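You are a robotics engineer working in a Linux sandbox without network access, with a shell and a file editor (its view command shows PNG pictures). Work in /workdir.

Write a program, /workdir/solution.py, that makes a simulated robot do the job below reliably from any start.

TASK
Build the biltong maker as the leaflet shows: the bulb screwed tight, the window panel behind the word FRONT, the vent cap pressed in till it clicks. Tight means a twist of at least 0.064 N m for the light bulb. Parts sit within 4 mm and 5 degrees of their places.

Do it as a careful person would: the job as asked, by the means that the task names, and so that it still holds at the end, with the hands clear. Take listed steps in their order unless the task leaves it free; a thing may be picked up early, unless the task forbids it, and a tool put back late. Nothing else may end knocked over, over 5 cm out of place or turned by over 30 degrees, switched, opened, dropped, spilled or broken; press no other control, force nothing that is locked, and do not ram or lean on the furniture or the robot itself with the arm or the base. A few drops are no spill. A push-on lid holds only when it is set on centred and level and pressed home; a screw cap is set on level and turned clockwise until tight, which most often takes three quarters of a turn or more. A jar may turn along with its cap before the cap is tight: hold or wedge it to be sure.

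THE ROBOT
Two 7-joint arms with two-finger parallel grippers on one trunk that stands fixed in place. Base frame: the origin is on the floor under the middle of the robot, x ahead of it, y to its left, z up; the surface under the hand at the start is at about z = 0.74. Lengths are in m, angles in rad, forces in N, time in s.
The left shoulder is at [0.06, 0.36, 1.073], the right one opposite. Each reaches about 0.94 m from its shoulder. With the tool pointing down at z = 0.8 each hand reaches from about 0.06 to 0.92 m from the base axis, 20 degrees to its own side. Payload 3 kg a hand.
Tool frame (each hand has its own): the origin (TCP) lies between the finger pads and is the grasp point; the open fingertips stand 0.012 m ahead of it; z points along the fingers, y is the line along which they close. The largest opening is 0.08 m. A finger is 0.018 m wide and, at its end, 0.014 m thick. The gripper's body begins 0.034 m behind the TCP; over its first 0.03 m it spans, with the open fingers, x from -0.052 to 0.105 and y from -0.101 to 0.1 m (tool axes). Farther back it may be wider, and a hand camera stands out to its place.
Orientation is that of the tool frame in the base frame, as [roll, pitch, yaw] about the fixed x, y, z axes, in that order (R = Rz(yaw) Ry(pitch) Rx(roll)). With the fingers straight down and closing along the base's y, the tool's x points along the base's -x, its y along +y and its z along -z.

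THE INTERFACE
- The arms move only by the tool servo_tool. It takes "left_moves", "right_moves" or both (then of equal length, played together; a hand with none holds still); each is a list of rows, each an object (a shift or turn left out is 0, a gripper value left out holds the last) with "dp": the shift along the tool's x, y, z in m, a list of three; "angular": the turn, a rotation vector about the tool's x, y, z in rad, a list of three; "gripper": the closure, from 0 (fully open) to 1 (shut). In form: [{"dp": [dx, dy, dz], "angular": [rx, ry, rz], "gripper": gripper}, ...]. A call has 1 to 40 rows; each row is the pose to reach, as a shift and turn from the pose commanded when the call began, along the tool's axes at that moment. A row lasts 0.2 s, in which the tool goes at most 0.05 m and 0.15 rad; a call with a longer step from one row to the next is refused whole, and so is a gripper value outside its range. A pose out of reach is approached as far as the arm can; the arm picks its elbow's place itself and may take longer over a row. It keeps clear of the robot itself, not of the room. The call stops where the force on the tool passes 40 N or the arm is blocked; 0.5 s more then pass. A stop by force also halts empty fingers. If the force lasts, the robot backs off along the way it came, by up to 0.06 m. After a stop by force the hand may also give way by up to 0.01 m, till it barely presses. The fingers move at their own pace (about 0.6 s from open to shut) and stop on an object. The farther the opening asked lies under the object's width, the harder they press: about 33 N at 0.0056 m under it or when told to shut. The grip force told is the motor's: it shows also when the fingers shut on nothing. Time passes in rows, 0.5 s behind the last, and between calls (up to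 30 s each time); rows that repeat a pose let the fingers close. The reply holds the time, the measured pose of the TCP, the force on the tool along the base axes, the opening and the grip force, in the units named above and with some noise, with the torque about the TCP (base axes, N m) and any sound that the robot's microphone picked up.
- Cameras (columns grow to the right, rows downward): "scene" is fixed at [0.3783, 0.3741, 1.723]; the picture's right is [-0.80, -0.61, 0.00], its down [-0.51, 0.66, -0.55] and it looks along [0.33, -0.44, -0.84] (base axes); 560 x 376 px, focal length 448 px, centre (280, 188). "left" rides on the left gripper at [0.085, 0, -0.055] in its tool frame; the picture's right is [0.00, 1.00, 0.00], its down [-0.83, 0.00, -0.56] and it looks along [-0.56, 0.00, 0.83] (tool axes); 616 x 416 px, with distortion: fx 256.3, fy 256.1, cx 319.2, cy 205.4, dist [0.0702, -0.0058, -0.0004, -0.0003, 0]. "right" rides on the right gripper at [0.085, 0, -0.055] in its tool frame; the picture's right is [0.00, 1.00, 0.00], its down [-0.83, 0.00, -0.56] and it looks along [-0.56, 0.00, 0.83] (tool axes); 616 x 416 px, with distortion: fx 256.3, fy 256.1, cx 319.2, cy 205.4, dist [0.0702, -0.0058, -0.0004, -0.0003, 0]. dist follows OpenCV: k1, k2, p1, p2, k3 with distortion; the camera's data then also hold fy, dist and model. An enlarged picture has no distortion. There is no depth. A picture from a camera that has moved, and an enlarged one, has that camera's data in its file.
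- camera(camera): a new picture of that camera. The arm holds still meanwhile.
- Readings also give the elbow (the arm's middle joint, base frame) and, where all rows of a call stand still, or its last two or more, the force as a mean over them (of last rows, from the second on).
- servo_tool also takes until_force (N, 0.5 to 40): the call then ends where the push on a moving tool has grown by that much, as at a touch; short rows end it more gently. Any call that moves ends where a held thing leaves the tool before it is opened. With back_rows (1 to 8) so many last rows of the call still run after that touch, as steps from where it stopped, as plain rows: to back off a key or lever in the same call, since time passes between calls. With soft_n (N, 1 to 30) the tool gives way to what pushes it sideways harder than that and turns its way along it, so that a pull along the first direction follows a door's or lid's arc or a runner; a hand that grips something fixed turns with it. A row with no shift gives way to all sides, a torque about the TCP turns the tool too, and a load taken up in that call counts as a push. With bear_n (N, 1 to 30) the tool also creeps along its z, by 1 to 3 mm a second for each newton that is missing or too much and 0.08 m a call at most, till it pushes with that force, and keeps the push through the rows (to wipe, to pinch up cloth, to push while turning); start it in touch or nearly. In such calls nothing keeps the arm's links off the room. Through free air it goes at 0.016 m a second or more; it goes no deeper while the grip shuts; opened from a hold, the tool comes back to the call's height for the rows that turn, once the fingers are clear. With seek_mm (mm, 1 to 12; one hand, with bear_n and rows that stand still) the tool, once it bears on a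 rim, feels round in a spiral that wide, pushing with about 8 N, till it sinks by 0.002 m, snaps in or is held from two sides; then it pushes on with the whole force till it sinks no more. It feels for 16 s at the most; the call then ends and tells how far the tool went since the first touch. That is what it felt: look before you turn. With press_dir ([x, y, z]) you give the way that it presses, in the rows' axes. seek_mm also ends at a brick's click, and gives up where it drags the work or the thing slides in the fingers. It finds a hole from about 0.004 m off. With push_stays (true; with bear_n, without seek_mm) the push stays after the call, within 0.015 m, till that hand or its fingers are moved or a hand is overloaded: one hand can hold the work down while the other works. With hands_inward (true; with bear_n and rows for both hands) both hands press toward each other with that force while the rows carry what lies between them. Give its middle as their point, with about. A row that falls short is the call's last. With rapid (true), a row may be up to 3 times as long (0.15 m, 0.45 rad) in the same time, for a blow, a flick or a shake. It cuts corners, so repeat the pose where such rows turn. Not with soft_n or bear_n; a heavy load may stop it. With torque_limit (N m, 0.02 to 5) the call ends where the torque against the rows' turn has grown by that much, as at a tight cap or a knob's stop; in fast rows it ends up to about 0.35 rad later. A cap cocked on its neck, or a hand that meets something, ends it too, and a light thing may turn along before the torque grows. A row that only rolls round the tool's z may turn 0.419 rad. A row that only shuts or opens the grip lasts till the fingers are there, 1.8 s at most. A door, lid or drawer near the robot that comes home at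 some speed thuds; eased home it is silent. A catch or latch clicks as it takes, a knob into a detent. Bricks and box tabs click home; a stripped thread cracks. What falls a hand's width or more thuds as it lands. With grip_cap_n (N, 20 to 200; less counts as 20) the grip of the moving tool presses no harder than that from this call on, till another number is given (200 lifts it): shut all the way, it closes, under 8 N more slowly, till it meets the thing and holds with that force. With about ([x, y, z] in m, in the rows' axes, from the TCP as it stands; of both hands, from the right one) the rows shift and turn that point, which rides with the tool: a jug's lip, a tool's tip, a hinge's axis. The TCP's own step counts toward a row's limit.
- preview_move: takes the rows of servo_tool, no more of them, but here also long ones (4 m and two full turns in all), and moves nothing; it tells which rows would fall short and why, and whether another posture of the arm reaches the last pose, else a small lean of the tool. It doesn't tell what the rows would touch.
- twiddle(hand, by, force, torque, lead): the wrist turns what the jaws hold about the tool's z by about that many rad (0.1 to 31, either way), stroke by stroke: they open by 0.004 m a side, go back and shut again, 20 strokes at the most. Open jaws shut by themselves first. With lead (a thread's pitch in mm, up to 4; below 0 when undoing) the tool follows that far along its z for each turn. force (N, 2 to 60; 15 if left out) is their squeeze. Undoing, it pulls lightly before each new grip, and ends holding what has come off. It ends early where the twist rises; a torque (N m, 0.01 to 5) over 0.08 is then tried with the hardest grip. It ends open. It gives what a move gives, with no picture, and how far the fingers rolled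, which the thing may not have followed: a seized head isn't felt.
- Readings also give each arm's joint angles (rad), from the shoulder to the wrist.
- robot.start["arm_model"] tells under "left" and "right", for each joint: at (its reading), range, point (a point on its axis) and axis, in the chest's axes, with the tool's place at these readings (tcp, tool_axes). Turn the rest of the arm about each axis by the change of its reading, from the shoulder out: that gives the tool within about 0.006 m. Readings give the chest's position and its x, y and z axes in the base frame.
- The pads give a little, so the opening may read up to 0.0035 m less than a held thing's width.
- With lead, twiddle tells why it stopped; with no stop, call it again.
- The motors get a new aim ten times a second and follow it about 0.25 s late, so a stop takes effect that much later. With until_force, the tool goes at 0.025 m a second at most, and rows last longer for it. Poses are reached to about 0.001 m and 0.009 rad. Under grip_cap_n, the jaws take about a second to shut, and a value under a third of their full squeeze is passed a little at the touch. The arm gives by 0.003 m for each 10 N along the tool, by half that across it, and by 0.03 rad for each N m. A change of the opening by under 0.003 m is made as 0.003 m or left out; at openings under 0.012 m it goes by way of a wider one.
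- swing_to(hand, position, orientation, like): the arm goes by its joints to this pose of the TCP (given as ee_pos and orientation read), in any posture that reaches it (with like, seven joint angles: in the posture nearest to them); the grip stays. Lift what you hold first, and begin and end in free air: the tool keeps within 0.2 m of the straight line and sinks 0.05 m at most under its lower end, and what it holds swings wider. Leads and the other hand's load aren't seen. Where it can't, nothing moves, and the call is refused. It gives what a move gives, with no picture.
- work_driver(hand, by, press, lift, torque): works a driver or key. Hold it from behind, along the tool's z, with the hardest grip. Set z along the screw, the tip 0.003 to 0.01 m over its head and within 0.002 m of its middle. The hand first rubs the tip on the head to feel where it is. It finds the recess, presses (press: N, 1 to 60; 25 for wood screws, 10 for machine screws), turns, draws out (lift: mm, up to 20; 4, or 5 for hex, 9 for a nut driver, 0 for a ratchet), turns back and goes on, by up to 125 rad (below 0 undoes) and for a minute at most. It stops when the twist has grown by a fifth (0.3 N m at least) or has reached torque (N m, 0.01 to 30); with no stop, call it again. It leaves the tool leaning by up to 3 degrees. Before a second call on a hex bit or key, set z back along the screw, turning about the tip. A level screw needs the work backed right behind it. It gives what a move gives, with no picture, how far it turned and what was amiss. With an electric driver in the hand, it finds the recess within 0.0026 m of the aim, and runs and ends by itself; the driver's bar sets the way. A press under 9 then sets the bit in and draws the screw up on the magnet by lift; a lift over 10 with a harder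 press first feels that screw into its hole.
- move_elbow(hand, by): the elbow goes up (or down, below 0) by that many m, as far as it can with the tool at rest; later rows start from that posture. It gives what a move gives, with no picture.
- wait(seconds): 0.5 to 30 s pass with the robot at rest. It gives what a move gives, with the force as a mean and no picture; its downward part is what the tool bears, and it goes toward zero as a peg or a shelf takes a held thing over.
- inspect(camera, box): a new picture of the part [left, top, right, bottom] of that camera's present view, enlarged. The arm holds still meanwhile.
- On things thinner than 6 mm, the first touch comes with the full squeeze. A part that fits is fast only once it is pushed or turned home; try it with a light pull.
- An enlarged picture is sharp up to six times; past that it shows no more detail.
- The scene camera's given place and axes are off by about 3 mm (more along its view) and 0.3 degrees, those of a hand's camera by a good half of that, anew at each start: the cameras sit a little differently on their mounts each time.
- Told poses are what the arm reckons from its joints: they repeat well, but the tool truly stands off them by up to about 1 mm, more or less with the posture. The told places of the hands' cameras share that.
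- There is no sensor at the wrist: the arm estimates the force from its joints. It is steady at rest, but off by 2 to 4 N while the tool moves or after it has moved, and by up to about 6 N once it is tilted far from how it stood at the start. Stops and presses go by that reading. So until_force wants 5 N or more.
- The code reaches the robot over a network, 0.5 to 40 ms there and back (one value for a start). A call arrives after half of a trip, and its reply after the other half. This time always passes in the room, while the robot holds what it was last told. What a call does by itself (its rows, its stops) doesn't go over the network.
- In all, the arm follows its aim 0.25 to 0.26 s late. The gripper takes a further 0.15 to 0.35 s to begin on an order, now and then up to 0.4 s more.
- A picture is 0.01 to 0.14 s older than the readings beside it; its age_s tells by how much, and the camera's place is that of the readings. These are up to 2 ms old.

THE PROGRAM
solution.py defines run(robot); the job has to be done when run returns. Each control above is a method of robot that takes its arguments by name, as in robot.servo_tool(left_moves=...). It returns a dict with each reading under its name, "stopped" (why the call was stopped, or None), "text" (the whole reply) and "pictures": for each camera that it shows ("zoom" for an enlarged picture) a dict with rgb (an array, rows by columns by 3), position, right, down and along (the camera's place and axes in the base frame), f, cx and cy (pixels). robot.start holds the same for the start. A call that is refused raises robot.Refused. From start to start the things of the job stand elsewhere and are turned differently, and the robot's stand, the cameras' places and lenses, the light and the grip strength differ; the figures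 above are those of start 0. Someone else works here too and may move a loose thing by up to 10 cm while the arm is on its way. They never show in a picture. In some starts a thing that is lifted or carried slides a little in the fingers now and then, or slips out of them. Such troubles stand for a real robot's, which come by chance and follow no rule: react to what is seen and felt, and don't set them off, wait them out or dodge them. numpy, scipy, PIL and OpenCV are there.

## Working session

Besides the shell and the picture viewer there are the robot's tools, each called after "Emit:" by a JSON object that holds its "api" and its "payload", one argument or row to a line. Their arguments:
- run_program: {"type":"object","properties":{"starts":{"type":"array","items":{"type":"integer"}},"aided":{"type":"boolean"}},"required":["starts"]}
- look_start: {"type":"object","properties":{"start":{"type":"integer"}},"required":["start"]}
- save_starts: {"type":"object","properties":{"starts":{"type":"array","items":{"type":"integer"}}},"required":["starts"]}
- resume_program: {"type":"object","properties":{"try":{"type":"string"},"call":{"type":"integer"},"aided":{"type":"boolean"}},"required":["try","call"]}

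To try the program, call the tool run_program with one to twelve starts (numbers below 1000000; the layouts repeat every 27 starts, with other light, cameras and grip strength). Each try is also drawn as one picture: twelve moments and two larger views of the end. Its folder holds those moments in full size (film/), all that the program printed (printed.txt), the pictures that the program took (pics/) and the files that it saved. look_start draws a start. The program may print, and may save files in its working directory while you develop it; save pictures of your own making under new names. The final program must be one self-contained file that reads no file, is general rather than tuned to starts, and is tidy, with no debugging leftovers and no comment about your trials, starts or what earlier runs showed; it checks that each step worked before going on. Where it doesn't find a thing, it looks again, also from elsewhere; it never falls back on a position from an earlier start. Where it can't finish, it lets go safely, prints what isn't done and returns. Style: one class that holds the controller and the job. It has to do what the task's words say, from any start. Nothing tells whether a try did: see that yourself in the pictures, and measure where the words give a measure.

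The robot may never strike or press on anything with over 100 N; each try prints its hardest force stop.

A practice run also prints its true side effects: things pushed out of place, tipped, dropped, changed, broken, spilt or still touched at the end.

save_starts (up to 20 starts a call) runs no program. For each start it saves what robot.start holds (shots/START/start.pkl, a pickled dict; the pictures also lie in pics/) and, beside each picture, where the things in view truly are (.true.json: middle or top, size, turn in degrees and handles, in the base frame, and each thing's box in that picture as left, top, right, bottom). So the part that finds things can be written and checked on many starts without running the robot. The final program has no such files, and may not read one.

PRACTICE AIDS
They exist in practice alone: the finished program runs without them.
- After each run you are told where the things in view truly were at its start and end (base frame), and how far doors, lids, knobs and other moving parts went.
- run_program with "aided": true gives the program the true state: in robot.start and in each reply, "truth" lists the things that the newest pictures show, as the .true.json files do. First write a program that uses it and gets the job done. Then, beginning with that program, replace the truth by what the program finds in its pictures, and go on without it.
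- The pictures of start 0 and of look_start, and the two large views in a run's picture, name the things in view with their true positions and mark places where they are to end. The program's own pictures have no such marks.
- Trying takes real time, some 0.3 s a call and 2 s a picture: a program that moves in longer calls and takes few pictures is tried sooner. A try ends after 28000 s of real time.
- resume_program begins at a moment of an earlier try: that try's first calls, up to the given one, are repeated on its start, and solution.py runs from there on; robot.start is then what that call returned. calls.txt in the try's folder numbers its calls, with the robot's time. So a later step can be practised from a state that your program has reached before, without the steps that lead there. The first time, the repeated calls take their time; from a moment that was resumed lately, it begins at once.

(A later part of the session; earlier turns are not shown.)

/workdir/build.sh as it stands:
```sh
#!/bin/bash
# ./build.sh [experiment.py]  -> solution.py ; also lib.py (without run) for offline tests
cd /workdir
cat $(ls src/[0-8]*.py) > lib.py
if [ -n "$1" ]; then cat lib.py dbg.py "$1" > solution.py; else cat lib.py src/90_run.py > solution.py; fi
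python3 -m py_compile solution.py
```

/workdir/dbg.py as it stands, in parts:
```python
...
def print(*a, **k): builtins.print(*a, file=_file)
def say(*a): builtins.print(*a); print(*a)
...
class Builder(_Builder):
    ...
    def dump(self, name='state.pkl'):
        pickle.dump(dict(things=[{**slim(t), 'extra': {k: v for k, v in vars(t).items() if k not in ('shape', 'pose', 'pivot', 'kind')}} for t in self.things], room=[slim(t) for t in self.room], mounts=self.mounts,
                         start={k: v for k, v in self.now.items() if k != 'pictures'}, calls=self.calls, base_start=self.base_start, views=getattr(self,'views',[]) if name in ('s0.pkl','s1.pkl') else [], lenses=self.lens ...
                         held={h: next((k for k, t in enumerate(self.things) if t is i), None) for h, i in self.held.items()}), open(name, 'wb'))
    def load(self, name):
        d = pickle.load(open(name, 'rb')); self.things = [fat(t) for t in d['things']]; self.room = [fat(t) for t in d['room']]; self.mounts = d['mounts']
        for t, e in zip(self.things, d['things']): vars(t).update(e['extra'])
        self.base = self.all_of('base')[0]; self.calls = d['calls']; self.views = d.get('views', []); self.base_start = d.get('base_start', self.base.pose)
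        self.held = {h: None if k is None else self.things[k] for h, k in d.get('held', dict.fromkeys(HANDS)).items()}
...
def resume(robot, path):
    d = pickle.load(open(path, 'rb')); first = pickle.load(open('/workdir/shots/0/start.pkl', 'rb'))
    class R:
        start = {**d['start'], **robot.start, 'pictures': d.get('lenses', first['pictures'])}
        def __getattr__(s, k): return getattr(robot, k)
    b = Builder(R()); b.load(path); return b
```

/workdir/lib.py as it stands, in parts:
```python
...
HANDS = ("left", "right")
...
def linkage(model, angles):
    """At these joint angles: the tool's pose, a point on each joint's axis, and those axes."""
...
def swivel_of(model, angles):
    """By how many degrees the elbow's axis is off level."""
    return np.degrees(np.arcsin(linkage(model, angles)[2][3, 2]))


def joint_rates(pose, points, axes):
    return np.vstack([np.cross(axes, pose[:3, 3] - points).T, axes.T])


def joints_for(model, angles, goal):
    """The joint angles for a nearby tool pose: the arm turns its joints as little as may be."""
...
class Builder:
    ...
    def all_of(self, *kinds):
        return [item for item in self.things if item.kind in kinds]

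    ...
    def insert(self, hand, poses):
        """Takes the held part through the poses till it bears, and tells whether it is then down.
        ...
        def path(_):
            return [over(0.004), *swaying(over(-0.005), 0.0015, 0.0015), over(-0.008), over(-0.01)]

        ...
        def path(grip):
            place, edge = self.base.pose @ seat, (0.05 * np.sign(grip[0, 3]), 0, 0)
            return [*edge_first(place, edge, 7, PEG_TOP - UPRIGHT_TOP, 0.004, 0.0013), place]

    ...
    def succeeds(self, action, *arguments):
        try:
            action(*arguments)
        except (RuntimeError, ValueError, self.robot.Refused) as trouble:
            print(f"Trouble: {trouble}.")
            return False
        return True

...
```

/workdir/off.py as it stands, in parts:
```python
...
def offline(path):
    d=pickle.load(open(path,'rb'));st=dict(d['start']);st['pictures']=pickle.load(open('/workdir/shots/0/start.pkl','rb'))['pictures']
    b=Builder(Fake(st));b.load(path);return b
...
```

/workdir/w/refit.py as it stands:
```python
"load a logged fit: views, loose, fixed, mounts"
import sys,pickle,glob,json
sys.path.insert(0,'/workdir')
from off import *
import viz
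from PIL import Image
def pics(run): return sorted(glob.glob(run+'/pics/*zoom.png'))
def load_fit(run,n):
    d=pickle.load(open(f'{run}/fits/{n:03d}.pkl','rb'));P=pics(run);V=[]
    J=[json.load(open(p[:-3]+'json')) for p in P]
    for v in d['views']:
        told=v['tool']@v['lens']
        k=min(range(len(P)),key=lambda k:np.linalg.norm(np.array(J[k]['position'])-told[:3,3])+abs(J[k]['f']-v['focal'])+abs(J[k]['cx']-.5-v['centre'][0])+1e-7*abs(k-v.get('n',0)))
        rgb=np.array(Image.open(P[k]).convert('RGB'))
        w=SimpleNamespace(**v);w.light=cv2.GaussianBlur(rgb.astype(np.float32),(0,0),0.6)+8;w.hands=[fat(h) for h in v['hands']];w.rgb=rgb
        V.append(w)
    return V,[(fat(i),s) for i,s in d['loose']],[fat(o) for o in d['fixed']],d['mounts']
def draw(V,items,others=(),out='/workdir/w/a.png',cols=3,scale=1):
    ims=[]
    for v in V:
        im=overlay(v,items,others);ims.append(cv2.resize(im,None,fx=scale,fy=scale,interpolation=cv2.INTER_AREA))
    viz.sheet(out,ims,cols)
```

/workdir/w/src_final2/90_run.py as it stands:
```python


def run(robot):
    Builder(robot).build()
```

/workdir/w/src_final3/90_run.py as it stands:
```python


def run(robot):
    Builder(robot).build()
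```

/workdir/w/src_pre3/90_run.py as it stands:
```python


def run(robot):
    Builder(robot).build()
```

Emit:
{"api": "run_program", "payload": {
  "starts": [163,156],
  "aided": true
}}

```text
start 163: the program ran to its end; ended at 870 s after 364 calls; force stops 0; side effects: none; picture: runs/053_start163/film.png
truly, at the start (base frame, m): back panel middle [0.766, 0.362, 0.866], turned -2.0 degrees; window panel middle [0.762, 0.258, 0.866], turned -2.0 degrees; gauze panel middle [0.764, 0.316, 0.865], turned -2.0 degrees; gauze panel middle [0.76, 0.212, 0.865], turned -2.0 degrees; drip pan middle [0.582, -0.277, 0.749], turned -98.0 degrees; hanging rod middle [0.536, 0.043, 0.76], turned -98.0 degrees; hanging rod middle [0.571, 0.039, 0.76], turned -98.0 degrees; hanging rod middle [0.605, 0.034, 0.76], turned -98.0 degrees; vented lid middle [0.779, -0.287, 0.758], turned -91.0 degrees; light bulb middle [0.566, 0.241, 0.78], turned -103.0 degrees; vent cap middle [0.565, -0.12, 0.752], turned -70.0 degrees; bulb stand middle [0.566, 0.241, 0.752], turned -103.0 degrees; panel holder middle [0.763, 0.281, 0.758], turned -92.0 degrees; grooved base middle [0.745, 0.03, 0.804], turned -90.0 degrees; rod rest middle [0.57, 0.039, 0.75], turned -98.0 degrees
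truly, at the end (base frame, m): back panel middle [0.812, 0.03, 0.869], turned -90.0 degrees; window panel middle [0.677, 0.03, 0.869], turned -90.0 degrees; gauze panel middle [0.744, 0.133, 0.869], turned 180.0 degrees; gauze panel middle [0.744, -0.071, 0.869], turned 0.0 degrees; drip pan middle [0.744, 0.031, 0.867], turned -91.0 degrees; hanging rod middle [0.709, 0.029, 0.971], turned -90.0 degrees; hanging rod middle [0.744, 0.031, 0.971], turned -90.0 degrees; hanging rod middle [0.778, 0.031, 0.971], turned -90.0 degrees; vented lid middle [0.744, 0.031, 0.995], turned -90.0 degrees; light bulb middle [0.744, 0.031, 0.815], turned -102.0 degrees; vent cap middle [0.744, 0.031, 1.015], turned -72.0 degrees
failed: [] calls 364 t 870

start 156: the program ran to its end; ended at 1044 s after 437 calls; force stops 0; side effects: none; picture: runs/053_start156/film.png
truly, at the start (base frame, m): back panel middle [0.794, 0.354, 0.866], turned 7.0 degrees; window panel middle [0.806, 0.251, 0.866], turned 7.0 degrees; gauze panel middle [0.799, 0.308, 0.865], turned 7.0 degrees; gauze panel middle [0.812, 0.205, 0.865], turned 7.0 degrees; drip pan middle [0.592, -0.321, 0.749], turned -80.0 degrees; hanging rod middle [0.541, -0.004, 0.76], turned -87.0 degrees; hanging rod middle [0.503, -0.182, 0.746], turned 90.0 degrees; hanging rod middle [0.611, 0.0, 0.76], turned -87.0 degrees; vented lid middle [0.776, -0.357, 0.758], turned 97.0 degrees; light bulb middle [0.571, 0.211, 0.78], turned -88.0 degrees; vent cap middle [0.614, -0.166, 0.752], turned -80.0 degrees; bulb stand middle [0.571, 0.211, 0.752], turned -88.0 degrees; rod rest middle [0.576, -0.002, 0.75], turned -87.0 degrees; panel holder middle [0.804, 0.273, 0.758], turned -83.0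 degrees; grooved base middle [0.745, -0.02, 0.804], turned -90.0 degrees
truly, at the end (base frame, m): back panel middle [0.811, -0.02, 0.869], turned -90.0 degrees; window panel middle [0.676, -0.02, 0.869], turned -90.0 degrees; gauze panel middle [0.743, 0.081, 0.869], turned 180.0 degrees; gauze panel middle [0.743, -0.123, 0.87], turned 0.0 degrees; drip pan middle [0.742, -0.019, 0.867], turned -91.0 degrees; hanging rod middle [0.743, -0.022, 0.971], turned -90.0 degrees; hanging rod middle [0.708, -0.021, 0.971], turned 90.0 degrees; hanging rod middle [0.778, -0.021, 0.971], turned -90.0 degrees; vented lid middle [0.744, -0.02, 0.995], turned 90.0 degrees; light bulb middle [0.743, -0.02, 0.815], turned -88.0 degrees; vent cap middle [0.744, -0.02, 1.015], turned -80.0 degrees
TROUBLE [262] the fingers didn't get round the rod
TROUBLE [361] the lid slipped out of the fingers
failed: [] calls 437 t 1044
```

```bash
cd /workdir; ls runs/052_start163 runs/053_start163 | tr '\n' ' '; echo; sed -n 312,356p runs/052_start163/calls.txt | tr '\n' ';'; echo; awk '/==== r2/,/==== lid/' runs/053_start163/log.txt | cut -c1-160
```

```text
runs/052_start163: calls.txt film film.png pics printed.txt solution.py  runs/053_start163: calls.txt film film.png fits log.txt pics printed.txt s0.pkl s1.pkl s10.pkl s11.pkl s12.pkl s13.pkl s14.pkl s15.pkl s16.pkl s17.pkl s18.pkl s2.pkl s3.pkl s4.pkl s5.pkl s6.pkl s7.pkl s8.pkl s9.pkl solution.py truth.txt 
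312 764.4 s servo_tool;313 764.6 s inspect;314 766.5 s servo_tool;315 768.5 s servo_tool;316 770.8 s servo_tool;317 770.8 s inspect;318 772.4 s servo_tool;319 775.1 s servo_tool;320 779.3 s servo_tool;321 782.1 s servo_tool;322 784.0 s servo_tool;323 786.1 s servo_tool;324 787.2 s swing_to;325 788.2 s swing_to;326 789.9 s servo_tool;327 791.6 s swing_to;328 792.4 s swing_to;329 794.1 s servo_tool;330 795.2 s swing_to;331 796.1 s swing_to;332 797.8 s servo_tool;333 799.1 s swing_to;334 800.8 s servo_tool;335 802.6 s servo_tool;336 802.6 s inspect;337 802.6 s inspect;338 806.5 s servo_tool;339 806.5 s inspect;340 809.7 s servo_tool;341 809.7 s inspect;342 815.3 s servo_tool;343 815.3 s inspect;344 815.3 s inspect;345 817.4 s swing_to;346 819.0 s swing_to;347 822.7 s servo_tool;348 822.8 s inspect;349 825.7 s servo_tool;350 825.7 s inspect;351 831.0 s servo_tool;352 831.0 s inspect;353 831.0 s inspect;354 835.7 s servo_tool;355 835.7 s inspect;356 838.8 s servo_tool;
==== r2
PLAN lid cost 0.20 right [0, 0, 33, 30, 0, 12] spin 0 cpu 0.3
  [300] t=754 go right [ 0.77 -0.3   0.84 28.58 -0.   12.  ] elbow y -0.32 sw -5 cpu 0.3
  [301] fit46 lid [ 0.7779 -0.2864  0.74  ] ypr [-1.44 -0.   -0.  ] q 0.73 moved [-0.4  2.  -0. ]mm [-0.   -0.   -0.02]deg
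  [305] fit47 lid [ 0.7775 -0.2866  0.74  ] ypr [-1.31 -0.   -0.  ] q 0.59 moved [-0.4 -0.2 -0. ]mm [-0.    0.    0.14]deg
  [306] GRIP lid w 0.0538 f 37.1
  [309] t=773 go right [ 0.74  0.03  1.06 30.26 -0.   12.  ] elbow y -0.22 sw -3 cpu 0.6
  [315] t=782 go left [  0.64   0.2    1.09 -60.     0.    53.  ] elbow y 0.35 sw -0 cpu 0.1
  [317] t=785 go left [  0.52   0.16   1.15 -30.     0.    41.  ] elbow y 0.34 sw 9 cpu 0.0
  [319] fit48 lid [0.7425 0.0306 1.0271] ypr [ 0.68 -0.03  0.18] q 0.50 moved [0.3 0.4 0.4]mm [0.   0.1  0.37]deg
  [319] fit48 base [0.7426 0.0301 0.7399] ypr [ 0.05 -0.   -0.  ] q 0.59 moved [ 0.1 -0.5 -0. ]mm [ 0.  -0.  -0.2]deg
  [319] fit48 gauze [ 0.7431 -0.0777  0.752 ] ypr [0.05 0.   0.33] q 0.47 moved [ 0.2 -0.5  0.2]mm [ 0.29  0.01 -0.2 ]deg
  [319] fit48 window [0.675  0.0291 0.7517] ypr [-89.97   0.01  -0.15] q 0.52 moved [ 0.7  0.3 -0.2]mm [-0.14  0.01 -0.28]deg
  [319] fit48 gauze [0.7427 0.138  0.752 ] ypr [-179.85    0.     -0.05] q 0.58 moved [-1.   0.3  0. ]mm [ 0.05 -0.01 -0.13]deg
  [319] fit48 back [0.8104 0.0297 0.7518] ypr [-89.98   0.    -0.04] q 0.77 moved [1.  0.2 0.2]mm [-0.09  0.01 -0.23]deg
  [319] SIGHT lid ok q 0.50 slid [-0.6  0.2 -0.2]mm [-0.13  0.09 -0.36]deg
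  [325] insert -> True [ 0.6  0.3 -1.4]mm [ 0.13 -0.06 -0.07]deg
  [329] fit49 lid [0.7424 0.0304 0.9767] ypr [-0.03 -0.05 -0.01] q 0.56 moved [-0.8 -0.   0.1]mm [-0.14  0.01 -0.01]deg
  [329] fit49 base [0.7431 0.0303 0.7399] ypr [ 0.11 -0.   -0.  ] q 0.51 moved [ 0.5  0.2 -0. ]mm [ 0.   -0.    0.06]deg
  [329] fit49 gauze [ 0.7433 -0.0775  0.7519] ypr [ 0.11 -0.    0.33] q 0.00 moved [ 0.2  0.2 -0.1]mm [-0.   -0.01  0.06]deg
  [329] fit49 window [0.6753 0.0294 0.7519] ypr [-89.81   0.    -0.19] q 0.51 moved [-0.3  0.4  0.2]mm [-0.04 -0.01  0.16]deg
  [329] fit49 gauze [0.7429 0.1382 0.7519] ypr [-179.76    0.      0.09] q 0.60 moved [-0.2 -0.1 -0.1]mm [0.14 0.   0.09]deg
  [329] fit49 back [0.8109 0.03   0.7519] ypr [-89.88   0.     0.19] q 0.67 moved [-0.4  0.5  0.1]mm [0.23 0.   0.1 ]deg
CONFIRM lid True [-0.7  0.1 -1.2]mm [-0.01 -0.05 -0.15]deg q 0.56
==== s16 call 329 t=801
==== lid
```

```bash
cd /workdir && python3 - <<'E'
import glob,json,numpy as np
np.set_printoptions(suppress=True,precision=3)
P=sorted(glob.glob('runs/052_start163/pics/*.json'))
for p in P[-40:]:
    j=json.load(open(p)); print(p[-22:],np.round(j['position'],3),np.round(j['along'],2))
E
```

```text
163/pics/253_zoom.json [ 0.503 -0.461  0.879] [ 0.57  0.   -0.82]
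163/pics/257_zoom.json [ 0.502 -0.459  0.807] [ 0.57  0.   -0.82]
163/pics/268_zoom.json [0.481 0.2   1.113] [ 0.84 -0.48 -0.25]
163/pics/269_zoom.json [ 0.768 -0.085  1.082] [ 0.14  0.56 -0.81]
163/pics/278_zoom.json [0.481 0.2   1.113] [ 0.84 -0.48 -0.25]
163/pics/279_zoom.json [ 0.757 -0.087  1.091] [ 0.14  0.57 -0.81]
163/pics/283_zoom.json [0.547 0.127 0.89 ] [-0.07 -0.56 -0.83]
163/pics/287_zoom.json [0.547 0.128 0.821] [-0.07 -0.56 -0.83]
163/pics/295_zoom.json [ 0.411 -0.141  1.114] [ 0.56  0.79 -0.26]
163/pics/296_zoom.json [0.708 0.114 1.081] [ 0.   -0.56 -0.83]
163/pics/306_zoom.json [0.707 0.115 1.088] [ 0.   -0.56 -0.83]
163/pics/307_zoom.json [ 0.41  -0.142  1.114] [ 0.56  0.79 -0.26]
163/pics/311_zoom.json [0.558 0.124 0.884] [ 0.07 -0.58 -0.81]
163/pics/315_zoom.json [0.573 0.124 0.816] [ 0.06 -0.57 -0.82]
163/pics/323_zoom.json [ 0.435 -0.148  1.04 ] [ 0.58  0.82 -0.05]
163/pics/324_zoom.json [0.733 0.114 1.077] [ 0.14 -0.56 -0.82]
163/pics/333_zoom.json [0.721 0.113 1.085] [ 0.15 -0.55 -0.82]
163/pics/334_zoom.json [ 0.434 -0.148  1.04 ] [ 0.58  0.82 -0.05]
163/pics/352_zoom.json [ 0.68  -0.34   0.877] [ 0.64  0.34 -0.69]
163/pics/356_zoom.json [ 0.694 -0.332  0.809] [ 0.63  0.35 -0.69]
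163/pics/376_zoom.json [0.523 0.269 1.294] [ 0.45  0.   -0.89]
163/pics/377_zoom.json [ 0.668 -0.096  1.104] [ 0.63  0.36 -0.69]
163/pics/379_zoom.json [0.386 0.159 1.075] [ 0.99 -0.09 -0.05]
163/pics/381_zoom.json [0.366 0.174 1.279] [ 0.78 -0.45 -0.45]
163/pics/383_zoom.json [0.523 0.27  1.294] [ 0.44  0.   -0.9 ]
163/pics/384_zoom.json [ 0.668 -0.095  1.104] [ 0.63  0.36 -0.69]
163/pics/388_zoom.json [0.504 0.197 1.069] [ 0.71 -0.71 -0.05]
163/pics/390_zoom.json [0.364 0.174 1.277] [ 0.78 -0.44 -0.45]
163/pics/392_zoom.json [0.524 0.269 1.295] [ 0.44 -0.   -0.9 ]
163/pics/393_zoom.json [ 0.668 -0.095  1.104] [ 0.63  0.36 -0.69]
163/pics/396_zoom.json [0.503 0.198 1.069] [ 0.71 -0.7  -0.05]
163/pics/398_zoom.json [0.365 0.174 1.277] [ 0.78 -0.44 -0.45]
163/pics/400_zoom.json [0.525 0.269 1.294] [ 0.44  0.   -0.9 ]
163/pics/401_zoom.json [ 0.668 -0.095  1.104] [ 0.63  0.36 -0.69]
163/pics/403_zoom.json [0.503 0.196 1.07 ] [ 0.7  -0.71 -0.05]
163/pics/405_zoom.json [0.365 0.173 1.277] [ 0.78 -0.44 -0.45]
163/pics/407_zoom.json [0.524 0.269 1.294] [ 0.44 -0.   -0.9 ]
163/pics/408_zoom.json [ 0.668 -0.096  1.104] [ 0.63  0.36 -0.69]
163/pics/410_zoom.json [0.503 0.196 1.069] [ 0.71 -0.71 -0.04]
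163/pics/412_zoom.json [0.366 0.174 1.278] [ 0.77 -0.44 -0.46]
```

```bash
cd /workdir && cat > e23.py <<'E'
def run(robot):
    pickle.dump({k: v for k, v in robot.start.items() if k != 'pictures'}, open('now.pkl', 'wb'))
    for h in HANDS: say(h, robot.start[h + '_ee_pos'], robot.start[h + '_joint angles'], robot.start[h + '_width'])
E
./build.sh e23.py
```

```text
(no output)
```

Emit:
{"api": "resume_program", "payload": {
  "try": "052_start163",
  "call": 319
}}

```text
start 163: the program ran to its end; ended at 775 s after 0 calls; force stops 0; side effects: bd lid is still touched; picture: runs/054_start163/film.png
truly, at the start (base frame, m): back panel middle [0.766, 0.362, 0.866], turned -2.0 degrees; window panel middle [0.762, 0.258, 0.866], turned -2.0 degrees; gauze panel middle [0.764, 0.316, 0.865], turned -2.0 degrees; gauze panel middle [0.76, 0.212, 0.865], turned -2.0 degrees; drip pan middle [0.582, -0.277, 0.749], turned -98.0 degrees; hanging rod middle [0.536, 0.043, 0.76], turned -98.0 degrees; hanging rod middle [0.571, 0.039, 0.76], turned -98.0 degrees; hanging rod middle [0.605, 0.034, 0.76], turned -98.0 degrees; vented lid middle [0.779, -0.287, 0.758], turned -91.0 degrees; light bulb middle [0.566, 0.241, 0.78], turned -103.0 degrees; vent cap middle [0.565, -0.12, 0.752], turned -70.0 degrees; bulb stand middle [0.566, 0.241, 0.752], turned -103.0 degrees; panel holder middle [0.763, 0.281, 0.758], turned -92.0 degrees; grooved base middle [0.745, 0.03, 0.804], turned -90.0 degrees; rod rest middle [0.57, 0.039, 0.75], turned -98.0 degrees
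truly, at the end (base frame, m): back panel middle [0.812, 0.03, 0.869], turned -90.0 degrees; window panel middle [0.676, 0.029, 0.869], turned -90.0 degrees; gauze panel middle [0.744, 0.132, 0.87], turned -180.0 degrees; gauze panel middle [0.744, -0.072, 0.87], turned 0.0 degrees; drip pan middle [0.744, 0.032, 0.867], turned -90.0 degrees; hanging rod middle [0.709, 0.029, 0.971], turned -90.0 degrees; hanging rod middle [0.743, 0.029, 0.971], turned -90.0 degrees; hanging rod middle [0.778, 0.031, 0.971], turned -90.0 degrees; vented lid middle [0.778, -0.287, 0.807], turned -91.0 degrees; light bulb middle [0.744, 0.03, 0.815], turned -101.0 degrees; vent cap middle [0.565, -0.12, 0.752], turned -70.0 degrees; leaflet middle [0.99, -0.219, 0.873], turned -91.0 degrees; grooved base middle [0.744, 0.03, 0.804], turned -90.0 degrees; rod rest middle [0.572, 0.038, 0.75], turned -98.0 degrees; panel holder middle [0.763, 0.281, 0.758], turned -92.0 degrees; bulb stand middle [0.566, 0.241, 0.752], turned -103.0 degrees
left [0.7311, 0.0283, 1.0305] [0.555, 0.588, -0.103, 1.375, -0.042, 1.028, -1.077] 0.0185
right [0.7777, -0.2877, 0.8226] [2.32, -1.424, -1.848, 1.548, -1.45, 1.093, 0.201] 0.0538
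```

Emit:
{"api": "resume_program", "payload": {
  "try": "052_start163",
  "call": 334
}}

```text
start 163: the program ran to its end; ended at 801 s after 0 calls; force stops 0; side effects: bd lid is still touched; picture: runs/055_start163/film.png
truly, at the start (base frame, m): back panel middle [0.766, 0.362, 0.866], turned -2.0 degrees; window panel middle [0.762, 0.258, 0.866], turned -2.0 degrees; gauze panel middle [0.764, 0.316, 0.865], turned -2.0 degrees; gauze panel middle [0.76, 0.212, 0.865], turned -2.0 degrees; drip pan middle [0.582, -0.277, 0.749], turned -98.0 degrees; hanging rod middle [0.536, 0.043, 0.76], turned -98.0 degrees; hanging rod middle [0.571, 0.039, 0.76], turned -98.0 degrees; hanging rod middle [0.605, 0.034, 0.76], turned -98.0 degrees; vented lid middle [0.779, -0.287, 0.758], turned -91.0 degrees; light bulb middle [0.566, 0.241, 0.78], turned -103.0 degrees; vent cap middle [0.565, -0.12, 0.752], turned -70.0 degrees; bulb stand middle [0.566, 0.241, 0.752], turned -103.0 degrees; panel holder middle [0.763, 0.281, 0.758], turned -92.0 degrees; grooved base middle [0.745, 0.03, 0.804], turned -90.0 degrees; rod rest middle [0.57, 0.039, 0.75], turned -98.0 degrees
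truly, at the end (base frame, m): back panel middle [0.812, 0.03, 0.869], turned -90.0 degrees; window panel middle [0.676, 0.029, 0.869], turned -90.0 degrees; gauze panel middle [0.744, 0.132, 0.87], turned -180.0 degrees; gauze panel middle [0.744, -0.072, 0.87], turned 0.0 degrees; drip pan middle [0.744, 0.032, 0.867], turned -90.0 degrees; hanging rod middle [0.709, 0.029, 0.971], turned -90.0 degrees; hanging rod middle [0.743, 0.029, 0.971], turned -90.0 degrees; hanging rod middle [0.778, 0.031, 0.971], turned -90.0 degrees; vented lid middle [0.752, -0.048, 1.052], turned -91.0 degrees; vent cap middle [0.565, -0.12, 0.752], turned -70.0 degrees; grooved base middle [0.744, 0.03, 0.804], turned -90.0 degrees; leaflet middle [0.99, -0.219, 0.873], turned -91.0 degrees; rod rest middle [0.572, 0.038, 0.75], turned -98.0 degrees
left [0.5213, 0.3307, 1.2192] [0.45, -0.326, -0.328, 2.018, -0.099, 1.44, 0.148] 0.0185
right [0.7514, -0.0489, 1.0676] [2.791, -1.36, -1.395, 1.246, -1.501, 1.606, 0.407] 0.0538
```

```bash
cd /workdir && sed -n 284,312p runs/052_start163/calls.txt | tr '\n' ';'; echo; python3 - <<'E'
import pickle,numpy as np
d=pickle.load(open('runs/055_start163/now.pkl','rb')); print([k for k in d])
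s=pickle.load(open('shots/0/start.pkl','rb')); print(np.array(s['arm_model']['right']['range']))
import glob
for r in ('053_start163',):
    d=pickle.load(open(f'runs/{r}/s15.pkl','rb'))['start']; print(d['right_ee_pos'],d['right_joint angles'])
E
cat > e23.py <<'E'
def run(robot):
    pickle.dump({k: v for k, v in robot.start.items() if k != 'pictures'}, open('now.pkl', 'wb'))
    for h in HANDS: say(h, robot.start[h + '_ee_pos'], robot.start[h + '_joint angles'], robot.start[h + '_width'])
    class Log:
        def __init__(s, r): s.r = r; s.start = r.start; s.Refused = r.Refused
        def __getattr__(s, k):
            def f(**a):
                r = getattr(s.r, k)(**a)
                print('   CALL', k, np.round(r['right_ee_pos'], 3), r['right_joint angles'], np.round(a.get('like', []), 2)); return r
            return f
    b = resume(Log(robot), '/workdir/runs/053_start163/s15.pkl')
    b.succeeds(b.put_lid, b.all_of('lid')[0])
E
./build.sh e23.py
```

```text
284 722.8 s servo_tool;285 722.8 s inspect;286 722.8 s inspect;287 726.3 s servo_tool;288 727.8 s servo_tool;289 729.1 s servo_tool;290 732.0 s servo_tool;291 733.5 s servo_tool;292 735.8 s servo_tool;293 737.6 s servo_tool;294 739.5 s servo_tool;295 739.5 s inspect;296 739.5 s inspect;297 742.7 s servo_tool;298 743.8 s swing_to;299 745.1 s servo_tool;300 746.7 s servo_tool;301 747.6 s swing_to;302 748.9 s servo_tool;303 752.2 s swing_to;304 753.5 s swing_to;305 754.8 s swing_to;306 756.0 s swing_to;307 757.3 s swing_to;308 758.6 s swing_to;309 759.9 s servo_tool;310 761.3 s servo_tool;311 762.9 s servo_tool;312 764.4 s servo_tool;
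['stopped', 'text', 't', 'left_ee_pos', 'left_orientation', 'left_contact_force', 'left_wrist_torque', 'left_width', 'left_finger_force', 'left_joint angles', 'left_elbow', 'right_ee_pos', 'right_orientation', 'right_contact_force', 'right_wrist_torque', 'right_width', 'right_finger_force', 'right_joint angles', 'right_elbow', "right joints allow a turn about the tool's z of", 'chest position', 'chest axes', 'arm_model']
[[-2.86234  2.86234]
 [-1.72788  1.72788]
 [-2.86234  2.86234]
 [ 0.10472  3.03687]
 [-2.86234  2.86234]
 [-0.57596  3.12414]
 [-3.64774  2.07694]]
[0.7333, 0.0305, 1.0305] [0.548, 0.724, -0.005, 1.141, -0.101, 1.14, -0.993]
```

Emit:
{"api": "resume_program", "payload": {
  "try": "052_start163",
  "call": 296
}}

```text
start 163: the program crashed; ended at 756 s after 13 calls; force stops 0; side effects: none; picture: runs/056_start163/film.png
truly, at the start (base frame, m): back panel middle [0.766, 0.362, 0.866], turned -2.0 degrees; window panel middle [0.762, 0.258, 0.866], turned -2.0 degrees; gauze panel middle [0.764, 0.316, 0.865], turned -2.0 degrees; gauze panel middle [0.76, 0.212, 0.865], turned -2.0 degrees; drip pan middle [0.582, -0.277, 0.749], turned -98.0 degrees; hanging rod middle [0.536, 0.043, 0.76], turned -98.0 degrees; hanging rod middle [0.571, 0.039, 0.76], turned -98.0 degrees; hanging rod middle [0.605, 0.034, 0.76], turned -98.0 degrees; vented lid middle [0.779, -0.287, 0.758], turned -91.0 degrees; light bulb middle [0.566, 0.241, 0.78], turned -103.0 degrees; vent cap middle [0.565, -0.12, 0.752], turned -70.0 degrees; bulb stand middle [0.566, 0.241, 0.752], turned -103.0 degrees; panel holder middle [0.763, 0.281, 0.758], turned -92.0 degrees; grooved base middle [0.745, 0.03, 0.804], turned -90.0 degrees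; rod rest middle [0.57, 0.039, 0.75], turned -98.0 degrees
truly, at the end (base frame, m): back panel middle [0.812, 0.03, 0.869], turned -90.0 degrees; window panel middle [0.676, 0.029, 0.869], turned -90.0 degrees; gauze panel middle [0.744, 0.132, 0.87], turned -180.0 degrees; gauze panel middle [0.744, -0.072, 0.87], turned 0.0 degrees; drip pan middle [0.744, 0.032, 0.867], turned -90.0 degrees; hanging rod middle [0.709, 0.029, 0.971], turned -90.0 degrees; hanging rod middle [0.743, 0.029, 0.971], turned -90.0 degrees; hanging rod middle [0.778, 0.031, 0.971], turned -90.0 degrees; vented lid middle [0.779, -0.287, 0.758], turned -91.0 degrees; light bulb middle [0.744, 0.03, 0.815], turned -101.0 degrees; vent cap middle [0.565, -0.12, 0.752], turned -70.0 degrees; leaflet middle [0.99, -0.219, 0.873], turned -91.0 degrees; grooved base middle [0.744, 0.03, 0.804], turned -90.0 degrees; rod rest middle [0.572, 0.038, 0.75], turned -98.0 degrees; panel holder middle [0.763, 0.281, 0.758], turned -92.0 degrees
left [0.731, 0.0284, 1.0304] [0.555, 0.588, -0.103, 1.375, -0.04, 1.028, -1.079] 0.0185
right [0.4904, -0.0703, 1.0748] [1.677, -0.513, -1.023, 2.695, 0.487, -0.178, -0.965] 0.0179
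Traceback (most recent call last):
  File "solution.py", line 2498, in run
    b.succeeds(b.put_lid, b.all_of('lid')[0])
    ~~~~~~~~~~^^^^^^^^^^^^^^^^^^^^^^^^^^^^^^^
  File "solution.py", line 2438, in succeeds
    try: action(*a)
         ~~~~~~^^^^
  File "solution.py", line 2255, in put_lid
    self.install(lid, [seat], entry, path, self.anchors(*PANELS), [(60, 5), (0, 10)],
    ~~~~~~~~~~~~^^^^^^^^^^^^^^^^^^^^^^^^^^^^^^^^^^^^^^^^^^^^^^^^^^^^^^^^^^^^^^^^^^^^^
  File "solution.py", line 1925, in install
    hand, spin = self.fetch(item, entry, path(np.eye(4)))
                 ~~~~~~~~~~^^^^^^^^^^^^^^^^^^^^^^^^^^^^^^
  File "solution.py", line 1871, in fetch
    self.grasp(plan.giver, item, plan.first, leeway(item))
    ~~~~~~~~~~^^^^^^^^^^^^^^^^^^^^^^^^^^^^^^^^^^^^^^^^^^^^
  File "solution.py", line 2428, in grasp
    super().grasp(hand, item, grip, sigma); print(f'  [{self.calls}] GRIP {item.kind} w {self.width(hand)} f {self.now[hand + "_finger_force"]}')
    ~~~~~~~~~~~~~^^^^^^^^^^^^^^^^^^^^^^^^^
  File "solution.py", line 1805, in grasp
    if not self.spot(hand, item, sigma):
           ~~~~~~~~~^^^^^^^^^^^^^^^^^^^
  File "solution.py", line 1796, in spot
    views = [self.look(hand, skin_of(item))]
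             ~~~~~~~~~^^^^^^^^^^^^^^^^^^^^^
  File "solution.py", line 2395, in look
    v = super().look(hand, points); _log['pics'] += 1; v.n = _log['pics']; v.truth = self.now.get('truth'); return v
  File "solution.py", line 1422, in look
    reply = self.call("inspect", camera=hand, box=[int(value) for value in (*low, *high)])
  File "solution.py", line 2384, in call
    try: r = super().call(name, **a)
             ~~~~~~~~~~~~^^^^^^^^^^^
  File "solution.py", line 1215, in call
    reply = getattr(self.robot, name)(**arguments)
  File "solution.py", line 2495, in f
    print('   CALL', k, np.round(r['right_ee_pos'], 3), r['right_joint angles'], np.round(a.get('like', []), 2)); return r
                                 ~^^^^^^^^^^^^^^^^
KeyError: 'right_ee_pos'
```

```bash
cd /workdir && cut -c1-190 runs/056_start163/log.txt | head -30; cat w/all.sh; ls w/*.py | tr '\n' ' '
```

```text
left [0.731, 0.0284, 1.0304] [0.555, 0.588, -0.103, 1.375, -0.04, 1.028, -1.079] 0.0185
right [0.4904, -0.0703, 1.0748] [1.677, -0.513, -1.023, 2.695, 0.487, -0.178, -0.965] 0.0179
PLAN lid cost 0.20 right [0, 0, 33, 30, 0, 12] spin 0 cpu 0.3
   CALL servo_tool [ 0.525 -0.098  1.045] [1.737, -0.442, -1.178, 2.637, 0.478, -0.12, -0.976] []
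   CALL swing_to [ 0.525 -0.098  1.045] [1.745, -0.435, -1.154, 2.616, 0.665, -0.115, -1.133] [ 1.75 -0.43 -1.14  2.61  0.74 -0.11 -1.2 ]
   CALL servo_tool [ 0.56  -0.127  1.017] [1.85, -0.319, -1.349, 2.538, 0.665, -0.024, -1.117] []
   CALL swing_to [ 0.56  -0.127  1.017] [1.854, -0.319, -1.351, 2.538, 0.665, -0.026, -1.117] [ 1.85 -0.31 -1.34  2.53  0.74 -0.02 -1.18]
   CALL swing_to [ 0.559 -0.127  1.017] [1.728, -0.161, -1.196, 2.459, 1.18, 0.098, -1.511] [ 1.75 -0.17 -1.22  2.46  1.17  0.09 -1.5 ]
   CALL swing_to [ 0.56  -0.127  1.017] [1.407, -0.084, -0.89, 2.436, 1.321, 0.176, -1.606] [ 1.36 -0.08 -0.84  2.44  1.31  0.18 -1.59]
   CALL swing_to [ 0.559 -0.127  1.017] [0.906, -0.056, -0.396, 2.431, 1.372, 0.213, -1.632] [ 0.93 -0.06 -0.42  2.43  1.35  0.21 -1.61]
   CALL swing_to [ 0.559 -0.127  1.017] [0.646, -0.052, -0.14, 2.429, 1.381, 0.225, -1.634] [ 0.51 -0.05 -0.    2.43  1.37  0.23 -1.62]
   CALL servo_tool [ 0.628 -0.183  0.957] [0.572, 0.188, -0.225, 2.283, 1.035, 0.274, -1.318] []
   CALL servo_tool [ 0.765 -0.296  0.841] [0.496, 0.777, -0.468, 1.677, 0.667, 0.653, -0.841] []
  [308] t=754 go right [ 0.77 -0.3   0.84 28.58 -0.   12.  ] elbow y -0.26 sw -18 cpu 0.8
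   CALL swing_to [ 0.765 -0.296  0.842] [0.372, 0.735, -0.321, 1.695, 0.511, 0.604, -0.759] [ 0.38  0.74 -0.33  1.69  0.52  0.61 -0.76]
   CALL swing_to [ 0.764 -0.296  0.841] [0.087, 0.702, -0.003, 1.714, 0.157, 0.546, -0.545] [ 0.09  0.7  -0.01  1.71  0.17  0.55 -0.55]
#!/bin/bash
cd /workdir/w
export OMP_NUM_THREADS=1 OPENBLAS_NUM_THREADS=1
echo ${@:-$(seq 0 26)} | tr ' ' '\n' | xargs -P2 -n1 python3 ${SIM:-sim.py} > all.txt 2>all_err.txt
sort -n all.txt | cut -c1-${W:-220}; grep Error all_err.txt | sort | uniq -c | head -5
w/a1.py w/a2.py w/a3.py w/a4.py w/a5.py w/a6.py w/a7.py w/a8.py w/a9.py w/b1.py w/b2.py w/b3.py w/c1.py w/c2.py w/c3.py w/col.py w/d1.py w/d2.py w/d3.py w/d4.py w/d5.py w/data.py w/dry.py w/edit1.py w/edit10.py w/edit11.py w/edit12.py w/edit13.py w/edit14.py w/edit15.py w/edit16.py w/edit17.py w/edit18.py w/edit19.py w/edit2.py w/edit20.py w/edit21.py w/edit22.py w/edit23.py w/edit24.py w/edit25.py w/edit26.py w/edit3.py w/edit4.py w/edit5.py w/edit6.py w/edit7.py w/edit8.py w/edit9.py w/f1.py w/f2.py w/f3.py w/ik.py w/lay.py w/lay2.py w/lib_046.py w/links.py w/lint.py w/mont.py w/p1.py w/p2.py w/pv.py w/q1.py w/q1s.py w/q2.py w/refit.py w/sim.py w/solution_final1.py w/solution_final2.py w/solution_final3.py w/t.py w/t1.py w/t2.py w/t3.py w/t4.py w/t5.py w/t6.py w/t7.py 
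```

```bash
cd /workdir && cat w/sim.py; grep -l "elbow finds" runs/*/printed.txt | tr '\n' ' '; cat runs/04[0-9]*/printed.txt runs/05*/printed.txt | grep -i "^trouble" | sed 's/TROUBLE \[[0-9]*\]/T/; s/Trouble:/T/; s/\.$//' | sort | uniq -c | sort -rn
```

```text
"runs the real steps on a kinematic robot with perfect vision"
from dry import world,plan_view
from off import *
import off,time
off.plan_view=plan_view
off.fit=lambda *a,**k:None
_B=Builder.__mro__[1]
class Sim(_B):
    log=False
    def __init__(s,robot):
        super().__init__(robot);s.now['stopped']=None;s.calls=0;s.notes=[];s.swings=0;s.worst={};s.step=''
    def say(s,*a):
        if s.log: builtins.print('   ',*a)
    def watch(s,h,postures):
        things=s.others(s.held[h])+s.room+s.arm(OTHER[h])
        g=min(clearance(p,b,things).min() for p,b in links_at(h,s.models[h],postures))
        if g<s.worst.get(s.step,(1,))[0]:
            names=[t.kind for t in s.others(s.held[h])]+['table','room','stand','HAND','WRIST','ARM']
            L=links_at(h,s.models[h],postures);c=min((clearance(p,b,[t]).min(),n,ln) for t,n in zip(things,names) for (p,b),ln in zip(L,('wrist','arm')))
            who=sys._getframe(4).f_code.co_name
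            s.worst[s.step]=(g,f'{h[0]}.{c[2]}-{c[1]}@{who}',s.calls)
            if g<0: s.say('TIGHT',round(g*1e3),s.worst[s.step][1],np.round(tool_angles(h,linkage(s.models[h],postures[-1])[0]),2),np.round(tool_angles(OTHER[h],s.pose(OTHER[h])),2))
    def call(s,name,**a):
        s.calls+=1;n=s.now=dict(s.now);n['stopped']=None;s.sounds.append('heard: snap')
        if name=='servo_tool':
            for h in HANDS:
                rows=a.get(h+'_moves')
                if not rows: continue
                A=s.pose(h);P=[A];prev=np.eye(4)
                assert len(rows)<=40
                for r in rows:
                    D=twist(np.r_[r.get('dp',[0,0,0]),r.get('angular',[0,0,0])]);e=untwist(inverse(prev)@D);prev=D
                    assert np.linalg.norm(e[:3])<=0.05 and np.linalg.norm(e[3:])<=0.15,e
                    P.append(A@D)
                    if 'gripper' in r: n[h+'_width']=max(0.08*(1-r['gripper']),s.target if r['gripper']==1 else 0)
                m=s.models[h];Q=joints_along(m,s.joints(h),np.array(P))[0];s.watch(h,Q)
                T=linkage(m,Q[-1])[0]@inverse(linkage(m,Q[0])[0])@A
                err=untwist(inverse(P[-1])@T)
                if np.linalg.norm(err[:3])<.003 and np.linalg.norm(err[3:])<.02: T=P[-1]
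                else: s.notes.append(f'short {s.step} {h} {mm(inverse(P[-1])@T)}')
                n[h+'_joint angles']=Q[-1].tolist();n[h+'_ee_pos']=T[:3,3].tolist();n[h+'_orientation']=Rotation.from_matrix(T[:3,:3]).as_euler('xyz').tolist()
                n['t']+=.2*len(rows)+.5
        elif name=='swing_to':
            h=a['hand'];s.swings+=1;s.watch(h,[np.array(a['like'])]);n[h+'_joint angles']=a['like'];n['t']+=1.5;s.say('swing',h,round(swivel_of(s.models[h],s.joints(h))))
        elif name=='twiddle': n['stopped']='the twist at the wrist rose to the torque asked for'
        for h,i in s.held.items():
            if i: i.pose=s.pose(h)@inverse(i.pivot)
        return n
    def look(s,hand,*a,**k): s.calls+=1;return SimpleNamespace(camera=s.pose(hand)@CAMERA)
    def fit_held(s,hand,views,*anchors): s.refit(views,(s.held[hand],0),*anchors)
    def insert(s,*a): super().insert(*a);return True
    def refit(s,views,*loose,**k):
        for i,_ in loose: i.quality=.6;i.spread=np.zeros(6)
        return True
    def grasp(s,hand,item,grip,*a,**k):
        s.target=HANDLING[item.kind].width-.001;return super().grasp(hand,item,grip,*a,**k)
    def go(s,hand,goal,things):
        s.say('go',hand,np.round(tool_angles(hand,s.pose(hand)),2),'->',np.round(tool_angles(hand,goal),2));t=time.process_time()
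        super().go(hand,goal,things);sw=swivel_of(s.models[hand],s.joints(hand));s.say('   sw',round(sw),np.round(s.joints(hand),2),'cpu',round(time.process_time()-t,1))
    def best_swing(s,hand,path,*a):
        r=super().best_swing(hand,path,*a)
        if r[0]>.003: s.say('  best_swing',hand,len(path),np.round(r[:2],3),np.round(s.joints(hand),2),'miss',round(joints_along(s.models[hand],r[2][-1],path)[1],3),np.round(tool_angles(hand,path[-1]),2))
        return r
    def route(s,hand,goal,things,*a):
        r=super().route(hand,goal,things,*a)
        if r[0]>0 and a and a[1]>100: s.notes.append(f'lack {s.step} {r[0]*1e3:.0f}')
        if r[0]>0 and a and a[1]:
            path=s.path_to(hand,*r[1]);m=s.margins(hand,path,s.width(hand),things,s.held[hand])
            s.say('  route lack',round(r[0],3),np.round(r[1][1:-1],2).tolist(),*[np.round(v[::3]*1e3).astype(int) for v in m])
        return r
    def vantage(s,*a,**k):
        r=super().vantage(*a,**k);s.say('vantage cost',round(r[1],2));return r
    def lay_aside(s,rod,*a):
        super().lay_aside(rod,*a);s.notes.append(f"{s.step}>{np.round(rod.pose[:2,3],2)}")
    def plan(s,*a,**k):
        p=super().plan(*a,**k);g=lambda G:np.round(np.r_[G[:3,3]*1e3,tool_angles('right',G)[3:]]).astype(int).tolist();s.say('PLAN',a[0].kind,round(p.cost,2),p.giver,g(p.first),p.hand,g(p.grip));return p
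    def release(s,hand,*a):
        item=s.held[hand]
        if item and item.seats: item.pose=shift(z=(s.base.pose@item.seats[0])[2,3]-item.pose[2,3])@item.pose;P=item.pose
        super().release(hand,*a)
        if item and item.seats: item.pose=P
    def seated(s,item,anchors):
        item.seat=s.seat_of(item);assert item.seat is not None,item.kind
        item.pose=s.base.pose@item.seat;return True
off.print=lambda *a,**k:None
def sim(s,log=(),stop=99):
    t=time.process_time();b=world(s,Sim);res='ok'
    b.rise()
    for k,f,part in all_steps(b,1):
        if k>stop: break
        b.step=NAMES[k];b.log=k in log
        try:
            try: f(*([part] if part else []))
            except RuntimeError as e:
                b.notes.append(f"{b.step}: {e}");f(*([part] if part else []))
        except RuntimeError as e: res=f'FAIL {k} {NAMES[k]} {e}';break
    else:
        b.step='park'
        try:
            for h in HANDS: b.park(h)
        except RuntimeError as e: res=f'FAIL park {e}'
    tight={k:f'{g*1e3:.0f} {h}' for k,(g,h,c) in b.worst.items() if g<0.002}
    builtins.print(f'{s:2d}',np.round(b.base.pose[:2,3],3),res,'calls',b.calls,'swings',b.swings,f't {b.now["t"]:.0f} cpu {time.process_time()-t:.0f}',tight,b.notes[:5],flush=True)
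    return b
if __name__=='__main__':
    a=sys.argv[1:]
    if '-' in a: sim(int(a[0]),list(map(int,a[2:])))
    else:
        for s in map(int,a): sim(s)
runs/028_start27/printed.txt runs/029_start27/printed.txt runs/032_start69/printed.txt runs/049_start121/printed.txt runs/052_start163/printed.txt      12 T there is no way to get the bulb to its place
     10 T the fingers can't get at the rod
      9 T there is no place to lay a rod aside
      9 T the right hand was stopped on its way
      8 T there is no way to get the rod to its place
      7 T the right elbow finds no clear way
      6 T the rod is nowhere to be seen
      6 T the lid slipped out of the fingers
      6 T let go
      5 T the rod slipped out of the fingers
      5 T the gauze's seat is not where it should be
      5 T no cap is to be seen
      4 T the fingers didn't get round the rod
      4 T the cap is nowhere to be seen
      4 T the bulb is nowhere to be seen
      4 T no lid is to be seen
      3 T the pan slipped out of the fingers
      3 T the left hand was stopped on its way
      3 T the cap slipped out of the fingers
      2 T the pan is not where it was seen
      2 T the holder is not where it was seen
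      2 T the gauze slipped out of the fingers
      1 T the right hand finds no clear way
      1 T the left hand finds no place to look from
      1 T the left hand finds no clear way
      1 T the holder doesn't hold two wide and two gauze panels
      1 T the gauze slid in the fingers
      1 T the fingers didn't get round the window
      1 T the fingers didn't get round the gauze
      1 T the cap is not where it was seen
      1 T the back slipped out of the fingers
      1 T no base is to be seen
```

```bash
cd /workdir && ./build.sh && cat > w/r1.py <<'E'
import sys; sys.path.insert(0,'/workdir')
from off import *
b=offline('/workdir/runs/053_start163/s15.pkl'); m=b.models['right']
def walk(model,angles,way,n=120):
    goal,P=linkage(model,angles)[0],[angles]; low,high=np.transpose(model['range']); step=None
    for _ in range(n):
        idle=np.linalg.svd(joint_rates(*linkage(model,angles)))[2][-1]
        step=0.05*idle*(way*np.sign(idle[2]) if step is None else np.sign(idle@step))
        room=np.where(step>0,high-angles,angles-low)
        if (room<3*np.abs(step)).any(): break
        angles=joints_for(model,angles+step,goal);P.append(angles)
    return np.array(P)
q=np.array([1.677,-0.513,-1.023,2.695,0.487,-0.178,-0.965])
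for way in (1,-1):
    P=walk(m,q,way); print(way,len(P))
    for p in P[::8]: print(np.round(p,2),round(swivel_of(m,p)))
E
cd w && OMP_NUM_THREADS=1 python3 r1.py; cat dry.py | head -40
```

```text
1 121
[ 1.68 -0.51 -1.02  2.7   0.49 -0.18 -0.96] 25
[ 1.71 -0.52 -0.99  2.66  0.79 -0.18 -1.22] 24
[ 1.74 -0.51 -0.98  2.6   1.08 -0.17 -1.49] 24
[ 1.74 -0.48 -0.96  2.54  1.37 -0.15 -1.75] 22
[ 1.56 -0.38 -0.81  2.5   1.57 -0.03 -1.88] 16
[ 1.28 -0.3  -0.57  2.51  1.61  0.08 -1.87] 9
[ 0.99 -0.27 -0.3   2.51  1.63  0.15 -1.85] 4
[ 0.7  -0.25 -0.03  2.52  1.66  0.22 -1.84] 0
[ 0.42 -0.26  0.23  2.52  1.68  0.29 -1.83] -3
[ 0.13 -0.29  0.5   2.52  1.7   0.36 -1.81] -8
[-0.15 -0.36  0.75  2.53  1.73  0.46 -1.79] -14
[-0.41 -0.49  0.97  2.54  1.78  0.61 -1.75] -23
[-0.62 -0.7   1.12  2.55  1.84  0.82 -1.69] -35
[-0.77 -0.95  1.19  2.57  1.93  1.05 -1.61] -49
[-0.87 -1.22  1.22  2.59  2.03  1.29 -1.52] -62
[-0.96 -1.49  1.23  2.62  2.15  1.52 -1.41] -70
-1 87
[ 1.68 -0.51 -1.02  2.7   0.49 -0.18 -0.96] 25
[ 1.65 -0.5  -1.06  2.72  0.18 -0.18 -0.71] 25
[ 1.63 -0.49 -1.12  2.72 -0.12 -0.18 -0.46] 25
[ 1.63 -0.47 -1.18  2.7  -0.42 -0.18 -0.21] 25
[ 1.64 -0.46 -1.25  2.67 -0.72 -0.18  0.05] 25
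[ 1.66 -0.45 -1.32  2.62 -1.01 -0.17  0.31] 25
[ 1.71 -0.45 -1.38  2.55 -1.3  -0.16  0.57] 25
[ 1.77 -0.58 -1.43  2.51 -1.55 -0.04  0.75] 33
[ 1.83 -0.86 -1.43  2.51 -1.66  0.22  0.73] 49
[ 1.88 -1.15 -1.42  2.53 -1.74  0.47  0.66] 64
[ 1.92 -1.44 -1.4   2.55 -1.81  0.73  0.6 ] 77
"plans all steps on the true layouts, moving nothing"
from refit import *
MISS={1:(.745,.03),10:(.795,-.12),11:(.795,.03),12:(.745,-.02),22:(.695,.03),24:(.695,-.12)}
def world(s,cls=None):
    T={}
    for f in glob.glob(f'/workdir/shots/{s}/pics/*.true.json'):
        for t in json.load(open(f))['things']: T[(t['name'],tuple(t['centre']))]=t
    g=lambda n:sorted([t for k,t in T.items() if k[0]==n],key=lambda t:t['centre'][1])
    st=pickle.load(open(f'/workdir/shots/{s}/start.pkl','rb'));b=(cls or Builder)(Fake(st));b.calls=0
    P=lambda t,z,dy=90:shift(*t['centre'][:2],z)@turn('z',wrap(t['yaw']+dy,180))
    bx,by=MISS.get(s) or g('grooved base')[0]['centre'][:2]
    b.base=thing('base',shift(bx,by,TABLE));b.things=[b.base]
    for n,k,z in(('vented lid','lid',0),('drip pan','pan',0),('light bulb','bulb',.004),('vent cap','cap',0)):
        b.things.append(thing(k,P(g(n)[0],TABLE+z)))
    rest=P(g('rod rest')[0],TABLE) if g('rod rest') else shift(bx-.168,by,TABLE)
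    b.things.append(thing('rest',rest));rods=[thing('rod',P(t,t['centre'][2])) for t in g('hanging rod')]
    for x in(0,-.035,.035):
        p=rest@shift(x,0,ROD_ON_REST)
        if len(rods)<3 and all(np.linalg.norm(r.pose[:3,3]-p[:3,3])>.01 for r in rods): rods.append(thing('rod',p))
    b.things+=rods
    H=P(g('back panel')[0],TABLE,0)@shift(0,-0.078-0.0035,0);h=thing('holder',H);b.things.append(h)
    for i,k in enumerate(('gauze','window','gauze','back')): b.things.append(thing(k,H@shift(0,SLOT_PITCH*(i-1.5),SLOT_FLOOR)@turn('x',-1.7)))
    b.room.append(obstacle(np.eye(4),box((-1,2),(by+.645,2),(0,2)),*[box((bx+.18+l,2),(by-.5,by),(0,TABLE+z)) for l,z in((0,.1),(.02,.2),(.04,.28))]))
    b.room.append(obstacle(b.all_of('bulb')[0].pose,*disc_boxes(0.02,(-0.004,0.02))))
    b.views=(bx,by);b.base_start=b.base.pose;return b
def plan_view(views,name,h,grid):
    bx,by=views
    return ((grid[...,0]>bx-.257)&(np.abs(grid[...,1]-by)<.655))*1.
import off;off.plan_view=plan_view
```

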